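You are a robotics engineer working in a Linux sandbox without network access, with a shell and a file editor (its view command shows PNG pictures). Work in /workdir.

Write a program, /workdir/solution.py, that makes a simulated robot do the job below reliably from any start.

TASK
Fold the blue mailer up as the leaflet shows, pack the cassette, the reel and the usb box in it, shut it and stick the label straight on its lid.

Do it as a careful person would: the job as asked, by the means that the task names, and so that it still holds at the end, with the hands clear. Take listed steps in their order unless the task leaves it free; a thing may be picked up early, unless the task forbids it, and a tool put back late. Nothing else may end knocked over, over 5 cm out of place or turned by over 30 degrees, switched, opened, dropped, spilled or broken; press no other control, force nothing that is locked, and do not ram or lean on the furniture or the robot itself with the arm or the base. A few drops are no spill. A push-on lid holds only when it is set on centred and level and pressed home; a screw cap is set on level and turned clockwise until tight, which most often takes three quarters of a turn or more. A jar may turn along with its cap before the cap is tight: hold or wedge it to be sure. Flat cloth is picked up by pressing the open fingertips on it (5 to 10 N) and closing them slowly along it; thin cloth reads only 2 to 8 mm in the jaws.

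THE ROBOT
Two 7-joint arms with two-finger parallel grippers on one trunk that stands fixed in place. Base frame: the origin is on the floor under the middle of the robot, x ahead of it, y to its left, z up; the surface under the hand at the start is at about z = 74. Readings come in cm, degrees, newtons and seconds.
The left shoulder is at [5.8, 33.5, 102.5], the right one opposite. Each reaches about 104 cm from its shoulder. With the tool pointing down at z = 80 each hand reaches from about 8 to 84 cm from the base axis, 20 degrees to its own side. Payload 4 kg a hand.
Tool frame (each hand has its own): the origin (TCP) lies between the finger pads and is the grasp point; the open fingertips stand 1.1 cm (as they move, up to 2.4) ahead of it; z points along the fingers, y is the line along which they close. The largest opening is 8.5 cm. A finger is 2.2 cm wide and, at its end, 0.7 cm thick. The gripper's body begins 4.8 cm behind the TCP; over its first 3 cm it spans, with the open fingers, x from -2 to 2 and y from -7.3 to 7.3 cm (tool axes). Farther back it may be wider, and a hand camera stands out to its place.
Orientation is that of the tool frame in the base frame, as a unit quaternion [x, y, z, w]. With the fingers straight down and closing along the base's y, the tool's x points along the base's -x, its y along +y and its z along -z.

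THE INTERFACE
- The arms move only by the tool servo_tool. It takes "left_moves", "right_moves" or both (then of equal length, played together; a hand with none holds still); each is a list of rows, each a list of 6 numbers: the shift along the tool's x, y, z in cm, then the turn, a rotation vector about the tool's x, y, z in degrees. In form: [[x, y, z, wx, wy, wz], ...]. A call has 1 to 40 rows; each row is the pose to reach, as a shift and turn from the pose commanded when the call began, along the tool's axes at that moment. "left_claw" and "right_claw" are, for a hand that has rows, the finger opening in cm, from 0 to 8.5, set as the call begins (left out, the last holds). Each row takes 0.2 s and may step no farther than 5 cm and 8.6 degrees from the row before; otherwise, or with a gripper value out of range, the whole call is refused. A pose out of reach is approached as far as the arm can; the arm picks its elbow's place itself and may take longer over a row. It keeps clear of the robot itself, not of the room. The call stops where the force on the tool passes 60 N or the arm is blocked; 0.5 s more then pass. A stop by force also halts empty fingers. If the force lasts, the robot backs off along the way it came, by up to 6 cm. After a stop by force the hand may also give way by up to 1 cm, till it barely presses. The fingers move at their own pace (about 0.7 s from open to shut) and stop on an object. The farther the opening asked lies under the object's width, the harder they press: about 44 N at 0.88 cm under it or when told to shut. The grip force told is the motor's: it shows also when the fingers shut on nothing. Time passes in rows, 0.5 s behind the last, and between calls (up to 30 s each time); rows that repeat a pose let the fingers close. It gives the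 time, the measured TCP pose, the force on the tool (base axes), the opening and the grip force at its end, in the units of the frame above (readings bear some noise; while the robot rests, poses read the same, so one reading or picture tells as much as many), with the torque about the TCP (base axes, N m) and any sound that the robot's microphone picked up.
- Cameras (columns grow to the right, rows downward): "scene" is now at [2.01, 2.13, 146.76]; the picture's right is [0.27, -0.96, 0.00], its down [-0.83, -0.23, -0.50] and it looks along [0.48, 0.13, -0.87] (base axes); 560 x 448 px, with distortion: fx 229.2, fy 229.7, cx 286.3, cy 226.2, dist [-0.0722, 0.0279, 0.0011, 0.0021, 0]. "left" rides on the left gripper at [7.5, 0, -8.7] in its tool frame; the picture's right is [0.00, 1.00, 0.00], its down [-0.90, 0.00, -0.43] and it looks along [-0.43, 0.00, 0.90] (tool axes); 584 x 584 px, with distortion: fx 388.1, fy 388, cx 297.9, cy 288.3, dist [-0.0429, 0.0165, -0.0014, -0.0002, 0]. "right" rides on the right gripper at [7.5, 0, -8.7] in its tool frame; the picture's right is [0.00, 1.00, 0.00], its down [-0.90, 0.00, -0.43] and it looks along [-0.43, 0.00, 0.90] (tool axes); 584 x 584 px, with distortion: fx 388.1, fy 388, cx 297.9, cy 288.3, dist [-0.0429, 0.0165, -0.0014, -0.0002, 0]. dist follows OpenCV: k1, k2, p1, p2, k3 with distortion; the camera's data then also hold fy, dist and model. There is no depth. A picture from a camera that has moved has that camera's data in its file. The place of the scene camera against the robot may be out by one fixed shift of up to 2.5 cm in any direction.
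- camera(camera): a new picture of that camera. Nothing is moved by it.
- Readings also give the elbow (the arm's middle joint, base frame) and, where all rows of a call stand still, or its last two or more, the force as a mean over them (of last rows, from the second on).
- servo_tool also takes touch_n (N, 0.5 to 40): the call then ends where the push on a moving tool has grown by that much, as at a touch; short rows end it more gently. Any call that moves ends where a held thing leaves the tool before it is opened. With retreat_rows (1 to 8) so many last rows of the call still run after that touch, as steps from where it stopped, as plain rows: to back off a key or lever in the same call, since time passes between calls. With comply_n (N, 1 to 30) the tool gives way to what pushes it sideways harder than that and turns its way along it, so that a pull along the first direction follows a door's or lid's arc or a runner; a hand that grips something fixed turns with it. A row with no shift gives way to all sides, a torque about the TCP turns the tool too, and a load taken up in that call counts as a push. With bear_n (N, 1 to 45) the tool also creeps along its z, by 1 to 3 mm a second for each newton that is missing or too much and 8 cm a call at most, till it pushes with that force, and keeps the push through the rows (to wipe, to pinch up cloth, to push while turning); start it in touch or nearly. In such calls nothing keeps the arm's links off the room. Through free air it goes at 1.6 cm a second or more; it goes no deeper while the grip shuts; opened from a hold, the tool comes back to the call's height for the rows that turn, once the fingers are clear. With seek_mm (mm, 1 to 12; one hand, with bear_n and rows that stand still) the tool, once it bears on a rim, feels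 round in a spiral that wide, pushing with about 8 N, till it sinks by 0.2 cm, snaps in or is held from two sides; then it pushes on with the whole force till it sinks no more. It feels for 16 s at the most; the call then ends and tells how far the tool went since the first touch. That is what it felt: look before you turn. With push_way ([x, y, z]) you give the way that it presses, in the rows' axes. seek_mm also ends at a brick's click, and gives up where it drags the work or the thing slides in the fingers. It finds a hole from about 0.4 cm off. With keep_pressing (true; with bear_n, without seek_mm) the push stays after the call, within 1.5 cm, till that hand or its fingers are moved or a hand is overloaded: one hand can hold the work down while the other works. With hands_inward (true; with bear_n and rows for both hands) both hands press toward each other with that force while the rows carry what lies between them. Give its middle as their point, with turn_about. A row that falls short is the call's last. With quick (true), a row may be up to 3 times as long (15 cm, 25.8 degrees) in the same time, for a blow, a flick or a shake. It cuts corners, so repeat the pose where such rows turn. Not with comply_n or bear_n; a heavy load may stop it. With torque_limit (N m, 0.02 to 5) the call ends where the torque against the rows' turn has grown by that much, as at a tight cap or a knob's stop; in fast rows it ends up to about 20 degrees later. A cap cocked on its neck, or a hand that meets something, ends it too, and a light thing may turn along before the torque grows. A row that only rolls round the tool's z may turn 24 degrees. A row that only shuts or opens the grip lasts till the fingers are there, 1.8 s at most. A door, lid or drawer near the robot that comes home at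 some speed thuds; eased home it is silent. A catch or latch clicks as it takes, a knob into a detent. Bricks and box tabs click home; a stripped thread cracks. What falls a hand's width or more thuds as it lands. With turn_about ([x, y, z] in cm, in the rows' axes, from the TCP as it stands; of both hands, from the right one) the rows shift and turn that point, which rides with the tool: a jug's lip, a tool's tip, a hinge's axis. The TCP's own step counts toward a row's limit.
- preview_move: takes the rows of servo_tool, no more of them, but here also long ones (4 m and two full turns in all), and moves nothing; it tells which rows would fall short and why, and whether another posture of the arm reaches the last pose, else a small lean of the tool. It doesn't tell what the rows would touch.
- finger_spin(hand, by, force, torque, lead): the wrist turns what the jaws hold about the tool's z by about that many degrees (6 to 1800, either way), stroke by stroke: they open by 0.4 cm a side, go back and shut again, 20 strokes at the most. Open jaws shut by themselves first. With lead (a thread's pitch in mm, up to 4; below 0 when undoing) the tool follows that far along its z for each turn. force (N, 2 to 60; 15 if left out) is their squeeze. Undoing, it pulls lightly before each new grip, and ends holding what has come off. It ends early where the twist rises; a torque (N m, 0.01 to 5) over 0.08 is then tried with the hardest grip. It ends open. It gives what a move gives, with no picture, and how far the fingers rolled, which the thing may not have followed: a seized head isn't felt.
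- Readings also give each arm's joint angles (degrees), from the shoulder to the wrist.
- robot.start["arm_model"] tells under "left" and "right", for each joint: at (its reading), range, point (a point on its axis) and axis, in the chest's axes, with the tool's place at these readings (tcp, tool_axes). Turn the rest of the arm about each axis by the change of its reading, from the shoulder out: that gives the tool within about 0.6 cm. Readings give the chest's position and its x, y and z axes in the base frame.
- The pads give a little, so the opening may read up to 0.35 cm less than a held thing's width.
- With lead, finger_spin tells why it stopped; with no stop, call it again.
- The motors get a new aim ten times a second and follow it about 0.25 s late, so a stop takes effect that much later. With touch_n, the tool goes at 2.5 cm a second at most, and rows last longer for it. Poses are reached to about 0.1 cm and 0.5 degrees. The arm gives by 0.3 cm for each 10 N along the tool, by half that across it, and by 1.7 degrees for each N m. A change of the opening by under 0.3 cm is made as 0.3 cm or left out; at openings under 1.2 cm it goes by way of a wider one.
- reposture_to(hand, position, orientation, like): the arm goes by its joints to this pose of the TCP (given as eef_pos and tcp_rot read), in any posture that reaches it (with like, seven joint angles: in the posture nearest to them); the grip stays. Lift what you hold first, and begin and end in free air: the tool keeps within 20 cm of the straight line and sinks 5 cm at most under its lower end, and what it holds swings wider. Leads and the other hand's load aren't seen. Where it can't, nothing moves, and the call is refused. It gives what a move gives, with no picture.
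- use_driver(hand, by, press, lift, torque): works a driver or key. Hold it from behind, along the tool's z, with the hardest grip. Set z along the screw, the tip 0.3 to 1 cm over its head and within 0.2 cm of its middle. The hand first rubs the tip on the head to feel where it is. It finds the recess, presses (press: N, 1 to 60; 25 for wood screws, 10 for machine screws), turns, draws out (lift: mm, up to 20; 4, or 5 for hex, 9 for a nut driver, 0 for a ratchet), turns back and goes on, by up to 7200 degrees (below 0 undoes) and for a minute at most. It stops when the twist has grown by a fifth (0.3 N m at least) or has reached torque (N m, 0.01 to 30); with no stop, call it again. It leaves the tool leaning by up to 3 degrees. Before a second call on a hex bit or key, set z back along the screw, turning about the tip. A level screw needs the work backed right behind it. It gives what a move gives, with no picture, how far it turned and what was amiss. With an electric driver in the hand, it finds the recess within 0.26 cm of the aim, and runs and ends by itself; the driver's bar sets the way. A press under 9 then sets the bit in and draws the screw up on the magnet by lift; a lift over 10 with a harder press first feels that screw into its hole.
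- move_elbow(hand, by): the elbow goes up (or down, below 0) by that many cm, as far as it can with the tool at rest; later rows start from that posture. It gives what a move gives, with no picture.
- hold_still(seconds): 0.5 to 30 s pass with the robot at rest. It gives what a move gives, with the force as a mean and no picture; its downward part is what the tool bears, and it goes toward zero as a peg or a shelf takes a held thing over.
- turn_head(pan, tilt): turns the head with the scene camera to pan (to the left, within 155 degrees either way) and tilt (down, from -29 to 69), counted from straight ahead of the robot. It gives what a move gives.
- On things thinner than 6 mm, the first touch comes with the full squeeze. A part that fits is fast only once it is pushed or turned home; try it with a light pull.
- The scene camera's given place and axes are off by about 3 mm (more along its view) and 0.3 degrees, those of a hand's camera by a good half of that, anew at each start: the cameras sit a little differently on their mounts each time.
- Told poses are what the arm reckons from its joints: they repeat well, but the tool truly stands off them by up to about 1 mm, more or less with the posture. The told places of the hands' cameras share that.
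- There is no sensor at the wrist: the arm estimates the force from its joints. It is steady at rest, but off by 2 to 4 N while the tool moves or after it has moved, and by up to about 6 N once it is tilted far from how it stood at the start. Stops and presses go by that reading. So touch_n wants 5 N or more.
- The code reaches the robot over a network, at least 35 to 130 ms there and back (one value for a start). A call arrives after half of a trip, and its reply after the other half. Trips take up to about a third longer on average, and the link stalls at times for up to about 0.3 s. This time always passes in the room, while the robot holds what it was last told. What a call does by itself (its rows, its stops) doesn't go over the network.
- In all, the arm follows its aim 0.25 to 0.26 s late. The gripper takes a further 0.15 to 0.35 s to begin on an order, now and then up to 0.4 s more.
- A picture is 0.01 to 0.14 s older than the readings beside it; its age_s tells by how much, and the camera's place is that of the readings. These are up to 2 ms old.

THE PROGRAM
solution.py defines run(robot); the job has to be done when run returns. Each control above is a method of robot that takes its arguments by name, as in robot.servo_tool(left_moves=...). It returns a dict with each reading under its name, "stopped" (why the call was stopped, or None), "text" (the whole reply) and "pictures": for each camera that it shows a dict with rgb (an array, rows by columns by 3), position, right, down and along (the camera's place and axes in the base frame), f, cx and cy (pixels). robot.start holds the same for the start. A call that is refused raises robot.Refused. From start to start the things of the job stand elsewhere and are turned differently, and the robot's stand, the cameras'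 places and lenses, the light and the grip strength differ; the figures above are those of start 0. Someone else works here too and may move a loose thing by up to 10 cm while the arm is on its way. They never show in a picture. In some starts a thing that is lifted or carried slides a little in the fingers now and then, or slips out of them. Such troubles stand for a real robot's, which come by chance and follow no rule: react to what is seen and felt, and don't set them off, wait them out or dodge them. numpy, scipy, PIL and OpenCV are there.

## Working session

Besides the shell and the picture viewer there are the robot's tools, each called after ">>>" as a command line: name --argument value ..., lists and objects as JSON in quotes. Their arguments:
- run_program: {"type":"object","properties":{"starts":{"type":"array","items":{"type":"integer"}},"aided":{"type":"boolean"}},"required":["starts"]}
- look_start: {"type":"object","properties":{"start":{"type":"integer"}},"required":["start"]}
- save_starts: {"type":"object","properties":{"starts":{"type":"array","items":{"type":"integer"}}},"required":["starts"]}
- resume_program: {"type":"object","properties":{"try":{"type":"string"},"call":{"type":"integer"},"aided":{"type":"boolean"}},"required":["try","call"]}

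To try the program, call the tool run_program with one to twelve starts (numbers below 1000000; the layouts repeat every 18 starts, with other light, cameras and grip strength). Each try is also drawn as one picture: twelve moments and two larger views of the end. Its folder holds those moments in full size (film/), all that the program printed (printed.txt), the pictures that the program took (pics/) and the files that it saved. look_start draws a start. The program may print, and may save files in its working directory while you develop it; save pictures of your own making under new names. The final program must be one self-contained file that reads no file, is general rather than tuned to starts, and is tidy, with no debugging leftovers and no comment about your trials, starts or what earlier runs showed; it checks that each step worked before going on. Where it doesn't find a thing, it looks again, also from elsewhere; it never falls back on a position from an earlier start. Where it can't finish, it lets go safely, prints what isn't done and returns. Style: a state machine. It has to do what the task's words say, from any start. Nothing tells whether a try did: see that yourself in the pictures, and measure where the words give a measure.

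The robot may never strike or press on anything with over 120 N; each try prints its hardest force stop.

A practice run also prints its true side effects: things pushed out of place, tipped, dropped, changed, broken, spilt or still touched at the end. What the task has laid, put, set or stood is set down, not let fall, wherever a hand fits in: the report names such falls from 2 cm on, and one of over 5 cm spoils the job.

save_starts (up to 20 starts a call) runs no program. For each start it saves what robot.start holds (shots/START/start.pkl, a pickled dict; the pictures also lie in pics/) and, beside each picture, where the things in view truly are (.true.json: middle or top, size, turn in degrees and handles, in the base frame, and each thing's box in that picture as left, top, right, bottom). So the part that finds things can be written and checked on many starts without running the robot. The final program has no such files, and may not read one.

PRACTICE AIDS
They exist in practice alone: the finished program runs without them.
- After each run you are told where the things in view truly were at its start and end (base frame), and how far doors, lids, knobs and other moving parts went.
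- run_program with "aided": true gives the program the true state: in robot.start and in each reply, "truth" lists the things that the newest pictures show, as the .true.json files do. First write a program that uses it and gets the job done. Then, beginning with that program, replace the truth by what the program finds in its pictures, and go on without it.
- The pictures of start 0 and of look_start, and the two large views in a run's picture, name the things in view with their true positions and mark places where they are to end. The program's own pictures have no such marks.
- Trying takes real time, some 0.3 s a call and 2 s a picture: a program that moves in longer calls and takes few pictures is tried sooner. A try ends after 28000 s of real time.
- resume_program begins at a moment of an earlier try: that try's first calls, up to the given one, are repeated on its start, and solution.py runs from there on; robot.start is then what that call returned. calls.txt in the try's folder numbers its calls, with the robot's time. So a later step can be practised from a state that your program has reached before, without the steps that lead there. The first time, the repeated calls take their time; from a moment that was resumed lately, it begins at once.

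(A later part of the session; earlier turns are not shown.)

```bash
cd /workdir/src && cat f_plan.py g_body.py
```

```text
def blank_gaps(zones=()):
    """For points in the mailer's frame, on a grid 0.25 cm fine: how far they lie outside the flat blank and these zones."""
    free = np.ones((480, 480), np.uint8)
    for outline in [panel[3] for panel in PANELS.values()] + list(zones):
        cv2.fillPoly(free, [np.round(outline * 4 + 240).astype(np.int32)], 0)
    return (cv2.distanceTransform(free, cv2.DIST_L2, 5) - cv2.distanceTransform(1 - free, cv2.DIST_L2, 5)) / 4


PIVOT = vec(0, 5.5, 0)
NOOK = vec(15.1, 7.05, 0)
NOOKS = [NOOK * (a, b, 1) for a in (-1, 1) for b in (-1, 1)]
SWEPT = blank_gaps([rectangle(4, 4.4) + nook[:2] for nook in NOOKS])
WORKED = blank_gaps([rectangle(66, 8.5) + (0, 0.75), rectangle(36, 20), rectangle(17, 9) + (15, 25), rectangle(18, 6) + (0, -14)])
AROUND_BOX = rectangle(37, 20) + (0, 2)


def gaps(shape, path, points):
    """How near each point comes to the blank along a path, given as rows of the pivot's x and y and the yaw."""
    a = np.radians(path[:, 2:])
    dx, dy = points[:, 0] - path[:, :1], points[:, 1] - path[:, 1:2]
    local = np.stack([np.cos(a) * dx + np.sin(a) * dy, np.cos(a) * dy - np.sin(a) * dx], -1) + PIVOT[:2]
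    i, j = np.moveaxis(np.clip(np.round(local * 4).astype(int) + 240, 0, 479), -1, 0)
    return shape[j, i].min(0)


def work_gaps(places, points):
    """How far points lie from where the hands work, on the flat blank at the first place and on the box at the second."""
    R, t = places[1].frame()
    return np.minimum(gaps(WORKED, pivot_of(places[0])[None], points), -depth_in(AROUND_BOX, (points[:, :2] - t[:2]) @ R[:2, :2]))


def pivot_of(mailer):
    return vec(*mailer.point(*PIVOT)[:2], mailer.yaw)


def mailer_at(pivot):
    return Mailer(*(pivot[:2] - (turn(UP, pivot[2]) @ PIVOT)[:2]), pivot[2])


def rim_of(name, middle, yaw):
    """Points along an item's border as it lies on the table."""
    return along_outline(ITEMS[name], 1.0)[0] @ turn(UP, yaw)[:2, :2].T + middle[:2]


def best_fits(fits):
    """For each item the best of these fits (name, middle, turn, score) that does not lie on a better one of another item."""
    best = {}
    for name, middle, yaw, score in sorted(fits, key=lambda fit: -fit[3]):
        body = middle + points_in(ITEMS[name]) @ turn(UP, yaw).T
        if score > SEEN and name not in best and all(depth_in(ITEMS[n], (body - m) @ turn(UP, a)).max() < 0.4 for n, (m, a, _) in best.items()):
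            best[name] = middle, yaw, score
    return best


def rides(mailer, middle):
    """Whether an item lies on the middle of the flat blank, where it goes along with it."""
    R, t = mailer.frame()
    return depth_in(rectangle(10, 32) + (0, 8), (middle - t) @ R) > 0


def stroke(path):
    """The nook for the right hand (the left takes the opposite one) with which the hands get farthest along a path, and how far."""
    best = 0, NOOK
    c, s = np.cos(np.radians(path[:, 2])), np.sin(np.radians(path[:, 2]))
    for nook in NOOKS:
        good, ys = True, []
        for hand, side in SIDE.items():
            X, Y, _ = side * nook - PIVOT
            x, y = path[:, 0] + c * X - s * Y, path[:, 1] + s * X + c * Y
            span = np.array([5.8 - x, -33.5 * side - y])
            camera = wrap(path[:, 2] - 90 * side * np.sign(nook[1]), 90 * side)
            good &= (abs(np.hypot(*span) - 49.2) < 22.3) & (twist(hand, span, camera) < 178) & (abs(camera - 90 * side) < 118)
            ys.append(y)
        good &= ys[0] - ys[1] > 8
        best = max(best, (int(np.argmin(np.r_[good, False])), nook), key=lambda pair: pair[0])
    return best


def plan_slide(mailer, goal, table, items):
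    """A path that shifts, turns and shifts the flat blank to the goal, and the items that lie in its way."""
    start, end = pivot_of(mailer), pivot_of(goal)
    fence = np.c_[np.full(80, table.far), table.right + np.arange(80)]
    fixed = np.vstack([GRID[table.large & ~morph(table.large, cv2.MORPH_ERODE, 0.5)][::2, :2], fence])
    room = np.minimum(gaps(SWEPT, np.array([start, end]), fixed) - 0.3, 1.0)
    spots = [start[:2], end[:2]] + [(x, y) for x in np.arange(table.near + 16, table.far - 20, 2) for y in np.arange(table.right + 18, 12, 2)]
    angle = wrap(end[2] - start[2])
    plans = []
    for spot in spots:
        for by in [angle] + [angle - math.copysign(360, angle)] * int(abs(angle) > 100):
            corners = [start, vec(*spot, start[2]), vec(*spot, start[2] + by), vec(*end[:2], start[2] + by)]
            legs = [np.linspace(a, b, math.ceil(np.linalg.norm((b - a) * (1, 1, 0.4)) / 1.2) + 1)[1:] for a, b in zip(corners, corners[1:])]
            path = np.vstack([start, *legs])
            done = strokes = 0
            while done < len(path) - 1 and strokes < 4:
                done, strokes = done + max(stroke(path[done:])[0] - 1, 0), strokes + 1
            if done == len(path) - 1:
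                hit = [name for name, item in items.items() if gaps(SWEPT, path, rim_of(name, *item)).min() < 0.8 and not rides(mailer, item[0])]
                plans.append((len(path) + 15 * strokes + 25 * len(hit) + 300 * (room - gaps(SWEPT, path, fixed)).clip(0).max(), path, hit))
    if not plans:
        raise Failed('no way was found to turn the blank')
    return min(plans, key=lambda plan: plan[0])[1:]


def parking_places(name, path, places, table, items):
    """The middles and turns with which an item lies out of the way of this path, the best first: those clear of the work too."""
    points, blank = GRID[table.inside], mailer_at(path[0])
    room = np.min([gaps(SWEPT, path[::2], points), points[:, 1] - table.right + 0.3]
                  + [-depth_in(ITEMS[n], (points - middle) @ turn(UP, yaw)) - 1.2 for n, (middle, yaw) in items.items() if n != name], 0)
    both, found = np.zeros((*GRID.shape[:2], 2), np.float32), []
    both[table.inside] = np.c_[room, work_gaps(places, points) + 0.3].clip(max=2)
    for yaw in 0, 90:
        size = np.ceil(abs(ITEMS[name] @ turn(UP, yaw)[:2, :2].T).max(0) / CELL).astype(int)
        free, work = np.moveaxis(cv2.erode(both, np.ones(2 * size - 1, np.uint8)), -1, 0)
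        good = (free >= 1) & (GRID[..., 0] < table.far - 6) & (GRID[..., 1] < places[0].y)
        score = np.minimum(free, work) - 0.02 * np.linalg.norm(GRID - items[name][0], axis=2)
        found += [(s, middle + ITEM_HEIGHT * UP, yaw) for s, middle in zip(score[good], GRID[good])]
    found = [place[1:] for place in sorted(found, key=lambda place: -place[0])[:6000:3]]
    aboard = [blank.point(0, y, ITEM_HEIGHT + CARD) for y in (0, 10, 20)] if len(path) > 1 else []
    return found + [(p, yaw) for p in aboard for yaw in (0, 90) if all(np.linalg.norm(p - middle) > 9 for middle, _ in items.values())]


def clearance(pose, opening, solids):
    """The least gap between a gripper and solids given as (middle, yaw, half sizes)."""
    balls = gripper_balls(pose, opening)
    gap = lambda middle, yaw, half: np.linalg.norm((abs((balls[:, :3] - middle) @ turn(UP, yaw)) - half).clip(0), axis=1)
    return min((gap(*solid) - balls[:, 3]).min() for solid in solids) + 0.6


def item_width(name):
    return float(np.ptp(ITEMS[name][:, 1]))


def holding(middle, yaw, pitch, roll, name):
    """The pose for the fingers on an item's long sides, with the camera at this yaw and the wrist pitched toward it."""
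    R = turn(UP, yaw) @ tool(pitch, roll, 0)
    low = vec(middle[0], middle[1], middle[2] - ITEM_HEIGHT + 0.3 + 1.1 * abs(R[2, 0]) + 3 * abs(R[2, 1]))
    return low - tip_length(item_width(name)) * R[:, 2], R


def grasp_fault(name, middle, grasp, solids):
    """How badly the right hand gets at an item with this camera yaw, pitch and roll: under 20 where it can."""
    camera, pitch, roll = grasp
    p, R = holding(middle, *grasp, name)
    span = arm_span('right', (p, R))
    gap = min(clearance((p - up * R[:, 2], R), item_width(name) + 1.8, solids) for up in (0, 4, 8))
    wound = max(0, -60 - camera, twist('right', span, camera) - 182)
    return 80 * max(0, 0.5 - gap) + 20 * max(0, abs(np.linalg.norm(span) - 49) - 22) + 2 * wound + abs(roll) + 0.3 * pitch + 0.02 * abs(camera - 150)


def best_grasp(name, middle, yaw, solids, pitches=(4, 11, 18, 25), rolls=(0, -7, 7), worst=30):
    """The camera's yaw, the pitch and the roll with which the right hand best takes an item, or None."""
    cameras = range(-30, 210, 30) if name == 'reel' else (wrap(yaw, 70), wrap(yaw + 180, 70))
    grasps = [(camera, pitch, roll) for camera in cameras for pitch in pitches for roll in rolls]
    fault, grasp = min((grasp_fault(name, middle, grasp, solids), grasp) for grasp in grasps)
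    return grasp if fault < worst else None


def drag_plan(name, middle, yaw, table, solids):
    """The pose with the shut fingers on an item's top, and the least shift that takes it to where they get round it."""
    def fault(R):
        pose = middle - R @ corner(R, -UP), R
        return 10 * max(0, 1.5 - clearance(pose, 0, solids)) + max(0, np.linalg.norm(arm_span('right', pose)) - 70) + 5 * R[2, 2]

    def free(shift):
        way = np.vstack([rim_of(name, middle + k * shift, yaw) for k in (0.3, 0.6, 1)])
        inside = lambda at, angle, half: depth_in(rectangle(*2 * half[:2]), (way - at[:2]) @ turn(UP, angle)[:2, :2]).max()
        return (way.min(0) > (table.near, table.right)).all() and max(inside(*solid) for solid in solids if solid[0][2] < TABLE + 2) < 0
    R = min((tool(-x, -y, camera) for x in (0, 15, 30) for y in (-15, 0, 15, 30) for camera in (90, 120, 150)), key=fault)
    for shift in (far * heading(a) for far in (3, 5, 7, 10) for a in (180, 210, 150, 240, 120, 270, 90, 315, 45, 0)):
        if free(shift) and best_grasp(name, middle + 0.7 * shift, yaw, solids, worst=15):
            return (middle - R @ corner(R, -UP), R), shift
    raise Failed(f'the {name} lies out of the fingers\' reach')


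LABEL_AT = vec(2.0, 0, 6.65)


def label_grip(middle, yaw, skew, roll=0.0, out=0.0):
    """The right hand's pose, from the side, with its fingertips on the near right corner of a label that lies so."""
    L = turn(UP, yaw)
    R = L @ turn((1, 0, 0), roll) @ turn(UP, skew) @ tool(80, 0, -90)
    return middle + L @ vec(3.6, -3.85, 0) - (tip_length(0) + out) * R[:, 2], R


HOME = {hand: (vec(46, -35 * s, TABLE + 30), tool(0, 0, 130 * s)) for hand, s in SIDE.items()}
HOME_JOINTS = [-10, 15, -15, 88, 4, 77, 130]
PACKING = {'usb box': (-2.2, 0), 'cassette': (1.8, 0), 'reel': (1.6, 1)}


class Worker:
    """What the robot knows of the work, and the looks and small moves that the steps share."""

    def __init__(self, robot):
        self.hands = Hands(robot)
        self.trims = {camera: np.zeros(7) for camera in TRIM_SPREAD}
        self.mailer = self.table = self.places = self.scene = self.held = self.lifted = self.skew = None
        self.items, self.parked, self.packed = {}, {}, []
        self.expected, self.fixed, self.laid = {}, set(), False

    def view(self, camera):
        b = self.hands
        return View(camera, b.picture(camera), np.vstack([b.balls(hand) for hand in SIDE if hand != camera]), self.trims)

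    def go_home(self):
        b = self.hands
        b.both(*[[b.raised(hand, 24)] for hand in SIDE], (0, 0))
        for hand in SIDE:
            b.reposture(hand, HOME[hand], HOME_JOINTS)
        b.settle()

    def look(self):
        """Both hands stand back, and the mailer is found again, with the folds that the step was expected to change."""
        b, M = self.hands, self.mailer
        if any(map(b.wound, SIDE)):
            self.go_home()
        flat = M.folded(self.expected).folds['back'] < 45
        poses = [viewing(hand, M.point(0, 5 * flat, 4), 36, (-4, -38 * s), 142 * s) for hand, s in SIDE.items()]
        b.both([poses[0]], [poses[1]], (0, 0), rest=1)
        b.settle()
        self.mailer = find_mailer([self.view(camera) for camera in self.trims], M, self.expected, self.fixed).folded({'base': 0})
        self.expected = {}

    def peer(self, top, cameras):
        """The right hand's view of a place, from the first of these headings at which the box is not in the way."""
        b, solids = self.hands, self.solids(None)
        poses = [viewing('right', top, distance, (-11, lean), camera) for distance in (30, 38) for lean in (5, -12) for camera in cameras]
        p, R = min(poses, key=lambda pose: hidden(self.mailer, pose[0] + pose[1] @ CAM_AT, top) + max(0, 2 - clearance(pose, 0, solids)))
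        b.go('right', b.raised('right', 28), (vec(*p[:2], max(p[2], TABLE + 28)), R), (p, R), rest=1)
        return self.view('right')

    def with_scene(self, view, top):
        return [view] if hidden(self.mailer, self.scene.eye, top) else [self.scene, view]

    def find_items(self):
        """Looks for the items that are not yet packed: from the head, then at each spot from the right hand.
        If in doubt it looks again from elsewhere, more widely, and behind the box too."""
        b, M, wanted, fits = self.hands, self.mailer, [name for name in ITEMS if name not in self.packed], []
        tops = lambda view, least: [spot + (view.eye - spot) * (1, 1, 0) / 80 + ITEM_HEIGHT * UP for spot in self.table.spots(view, M, least)]
        sure = lambda: [middle for middle, _, score in best_fits(fits).values() if score > SURE]

        def search(spots, cameras, offsets):
            for top in spots + [middle for middle, _ in self.items.values()]:
                if len(sure()) < len(wanted) and all(np.linalg.norm(top - middle) > 3.5 for middle in sure()):
                    view = self.peer(top, cameras)
                    fits.extend((name, *fit_item(self.with_scene(view, near), name, near, 3)) for near in top + offsets for name in wanted)
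            b.go('right', b.raised('right', 28))
        self.go_home()
        self.scene = self.view('scene')
        search(tops(self.scene, 0.4), (150, 110, 60, 10), np.zeros((1, 3)))
        if len(sure()) < len(wanted):
            self.go_home()
            b.turn_head(-22)
            spots = tops(self.view('scene'), 0.2)
            b.turn_head(3)
            spots += [M.point(x, y, ITEM_HEIGHT) for x in (2, 13) for y in (16, 26) if M.folds['back'] > 45]
            search(spots, (90, 40, -10, 130), 4.5 * vec((0, 0, 0), (-1, -1, 0), (-1, 1, 0), (1, -1, 0), (1, 1, 0)))
        self.items = {name: fit[:2] for name, fit in best_fits(fits).items()}

    def in_box(self, name):
        """Whether the right hand's camera, from above, sees the item in the tray: by its looks, or by the floor that it covers."""
        b, M = self.hands, self.mailer
        pose = viewing('right', M.point(0, 0), 30, (-14, 0), 180)
        b.go('right', b.raised('right', 28), self.beside(pose, 24), pose, rest=1)
        view = self.view('right')
        b.go('right', self.beside(pose, 24))
        floor = M.point(0, 0.35, 2) + points_in(rectangle(17, 9.6)) @ M.frame()[0].T
        extra = (view.plan(view.blue, floor) < 0.3).sum() - sum(len(points_in(ITEMS[n])) * 1.5 for n in self.packed)
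        return extra > 400 or max(fit_item([view], name, M.point(x, 0, CARD + k * ITEM_HEIGHT), 3)[2] for x in (-3, 3) for k in (1, 2)) > SEEN

    def solids(self, but, box=None):
        """What the right hand has to miss when it takes an item: now, or with the box standing so."""
        M = box or self.mailer
        solids = [(vec(self.table.far + 5, 0, TABLE), 0, vec(5, 200, 11.5))]
        solids += [(middle, yaw, vec(*ITEMS[name].max(0), 0)) for name, (middle, yaw) in self.items.items() if name != but]
        if box or M.folds['back'] > 45:
            solids += [(M.point(0, 0), M.yaw, vec(9.5, 5.8, 6.7)), (M.point(0, 7, 12), M.yaw, vec(13.8, 1.5, 5.5)), (M.point(0, 8, 20), M.yaw, vec(8, 1.5, 3.5))]
        return solids

    def beside(self, pose, height):
        """A pose at this height from which the right hand passes the standing box and the fence."""
        M, (p, R) = self.mailer, pose
        x, y, _ = (p - M.point(0, 0)) @ M.frame()[0]
        p = M.point(max(x, 23), y) if M.folds['back'] > 45 else p
        p = vec(min(p[0], self.table.far - 11), p[1], TABLE + height + 2.4)
        return p, turn(UP, min(0, 160 - twist('right', arm_span('right', (p, R)), untool(R, 'right')[2]))) @ R

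    def hover(self, pose, claw):
        b, (p, R) = self.hands, pose
        b.go('right', self.beside(b.aim['right'], 20), self.beside(pose, 20), (p - 12 * R[:, 2], R), claw=claw, rest=1)

    def drag(self, name):
        """Draws an item by its top to where the fingers get round it."""
        b = self.hands
        (p, R), shift = drag_plan(name, *self.items[name], self.table, self.solids(name))
        self.hover((p, R), 0)
        b.go('right', (p - 1.5 * R[:, 2], R), touch_n=12)
        b.go('right', (p, R), *[b.pushing('right', (p + k * shift, R), -8 * UP) for k in (0, 0, 1, 1)], step=1)

    def take(self, name):
        """Checks that the item still lies where it did, and grips it. Returns the grasp's pitch and extra height."""
        b, width = self.hands, item_width(name)
        for looked in False, True:
            middle, yaw = self.items[name]
            grasp = best_grasp(name, middle, yaw, self.solids(name))
            if not grasp:
                self.drag(name)
                raise Failed(f'the {name} had to be drawn clear first')
            p, R = holding(middle, *grasp, name)
            if not looked:
                self.hover((p, R), width + 1.8)
                middle, yaw, score = fit_item(self.with_scene(self.view('right'), middle), name, middle, 0.9)
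                if score < 0.3:
                    raise Failed(f'the {name} is no longer where it was')
                self.items[name] = middle, yaw
        b.go('right', (p - 10 * R[:, 2], R), (p - 3 * R[:, 2], R))
        b.go('right', (p, R), touch_n=12, step=1, rest=1)
        b.go('right', (p, R), claw=width - 0.5, rest=6)
        if not b.grips('right') or b.opening('right') > width + 0.45:
            raise Failed(f'the fingers did not get the {name}')
        self.held, self.lifted, b.carrying = (name, (p, R)), name, True
        return grasp[1], 3 * abs(R[2, 1])

    def set_down(self, pose, slack=100.0):
        """Lowers the held item to this pose, or till it bears on something no higher than the slack, and opens the fingers."""
        b, name = self.hands, self.held[0]
        b.move({'right': [pose]}, touch_n=10, step=0.7, rest=1)
        if not b.grips('right'):
            raise Failed(f'the {name} slipped out of the fingers')
        if b.aim['right'][0][2] - pose[0][2] > slack:
            raise Failed(f'the {name} met something on its way down')
        self.held, b.carrying = None, False
        b.go('right', b.aim['right'], claw=item_width(name) + 0.8, rest=4)

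    def hold(self, hand, x, y, R, force=22, brace=(0, 0), via=()):
        """Presses the shut fingers on the card at this place of the mailer's frame."""
        b, M = self.hands, self.mailer
        on = M.tip_at(x, y, CARD, R)
        b.go(hand, *via, M.tip_at(x, y, 0.9, R), on, b.pushing(hand, on, -force / 2 * UP), b.pushing(hand, on, M.way(*brace, -force)), rest=1)

    def hold_tray(self, hand):
        M, s = self.mailer, SIDE[hand]
        R = M.tool(13 * s, -1, -90 - 45 * s)
        self.hold(hand, 2.8 * s, 0.3, R, via=[M.tip_at(5 * s, -3, 15, R), M.tip_at(3 * s, -0.7, 9, R), M.tip_at(2.8 * s, 0.1, 4, R)])

    def let_go(self, hand, *via):
        p, R = self.hands.pose(hand)
        self.hands.go(hand, (p, R), (p + 1.5 * UP, R), *via)

    def leave_tray(self, hand):
        M, s, R = self.mailer, SIDE[hand], self.hands.aim[hand][1]
        self.let_go(hand, M.tip_at(3 * s, -0.7, 9, R), M.tip_at(6 * s, -3, 14, R), M.tip_at(14 * s, -4, 16, R))

    def floor(self, hand):
        """How much higher than reckoned the upright fingers, which press lightly, have met the table."""
        b = self.hands
        return float(np.clip(b.pose(hand)[0][2] - tip_length(0) - TABLE, -0.15, 0.15)) if b.load(hand)[2] > 2 else 0.0

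    def pry(self, hand, edge, inward, force, angles):
        """Pushes the fingertips against a card's edge on the table and lifts it by friction along edge(angle)."""
        b = self.hands
        p, R = edge(0)
        b.go(hand, (p - 1.5 * inward + 1.5 * UP, R), (p - inward + 0.3 * UP, R), (p - inward - 0.22 * UP, R), touch_n=18, rest=2)
        base = (self.floor(hand) - 0.05) * UP
        at = b.press(hand, b.pushing(hand, (p + base, R), -3 * UP), inward, force)
        shift = (at - p) * (1, 1, 0) + base + b.softness(hand) @ (force * inward)
        b.go(hand, *[(edge(a)[0] + shift + min(a / 60, 0.12) * inward, R) for a in angles], rest=4)

    def wall_grip(self, hand, mailer, height=3.2):
        R = mailer.tool(0, -14)
        return mailer.point(8.98 * SIDE[hand], -2.4, height) - R[:, 2] * tip_length(1), R

    def grip_wall(self, hand):
        b, M = self.hands, self.mailer
        p, R = self.wall_grip(hand, M, 9)
        b.go(hand, (p + M.way(6 * SIDE[hand], -3, 3), R), (p, R), self.wall_grip(hand, M), claw=3.2, rest=1)
        b.go(hand, b.aim[hand], claw=0.3, rest=5)
        if not 0.5 < b.opening(hand) < 1.6:
            raise Failed(f'the {hand} hand did not get the side wall')

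    def leave_wall(self, hand):
        b = self.hands
        p, R = b.aim[hand]
        b.go(hand, (p, R), claw=3, rest=2)
        b.go(hand, (p - 6 * R[:, 2], R), (p - 6 * R[:, 2] + self.mailer.way(10 * SIDE[hand], -2, 4), R))

    def off_place(self, goal, slack):
        M = self.mailer
        return max(abs(M.x - goal.x), abs(M.y - goal.y), abs(wrap(M.yaw - goal.yaw)) / 4) > slack

    def shift(self, hand, goal):
        """Takes the tray to the goal by a finished side wall."""
        b = self.hands
        self.grip_wall(hand)
        b.go(hand, self.wall_grip(hand, goal, 3.25), step=1.5, rest=1)
        self.mailer = goal
        self.leave_wall(hand)
        self.look()

    def push_back(self, goal):
        """Pushes the box square to the goal, with the open fingers on its front wall."""
        at = lambda M, y, z: M.tip_at(0, y, z, M.tool(0, -10), 8)
        M = self.mailer
        self.hands.go('right', at(M, -12, 14), at(M, -9, 9), at(M, -8, 2), claw=8)
        self.hands.go('right', at(goal, -6.9, 2), at(goal, -9, 2), at(goal, -11, 14), step=1.2)
        self.mailer = goal
        self.look()

    def back_off(self):
        """After a trouble: puts a held item back, frees both hands and lifts them clear."""
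        b = self.hands
        b.aim = {hand: b.pose(hand) for hand in SIDE}
        if self.held and b.grips('right'):
            (p, R), now = self.held[1], b.raised('right', 12)
            b.move({'right': [now, self.beside(now, 9.6), self.beside((p, R), 4), (p + 3.5 * UP, R)]}, step=3)
            self.set_down((p - UP, R))
        self.held, b.carrying = None, False
        order = sorted(SIDE, key=lambda hand: b.force(hand)[2])
        for hand in order:
            if b.grips(hand):
                b.move({hand: [b.aim[hand]]}, {hand: min(8.5, b.opening(hand) + 1.5)}, rest=4)
            p, R = b.aim[hand]
            if p[2] < TABLE + 22:
                b.move({hand: [(p - 7 * R[:, 2], R)]}, step=2)
        for hand in 2 * order:
            p, R = b.raised(hand, 26)
            b.move({hand: [(p, R)]})
            p, R = b.aim[hand]
            b.move({hand: [(vec(max(p[0], 42), -SIDE[hand] * max(-SIDE[hand] * p[1], 12), p[2]), R)]}, touch_n=15)
```

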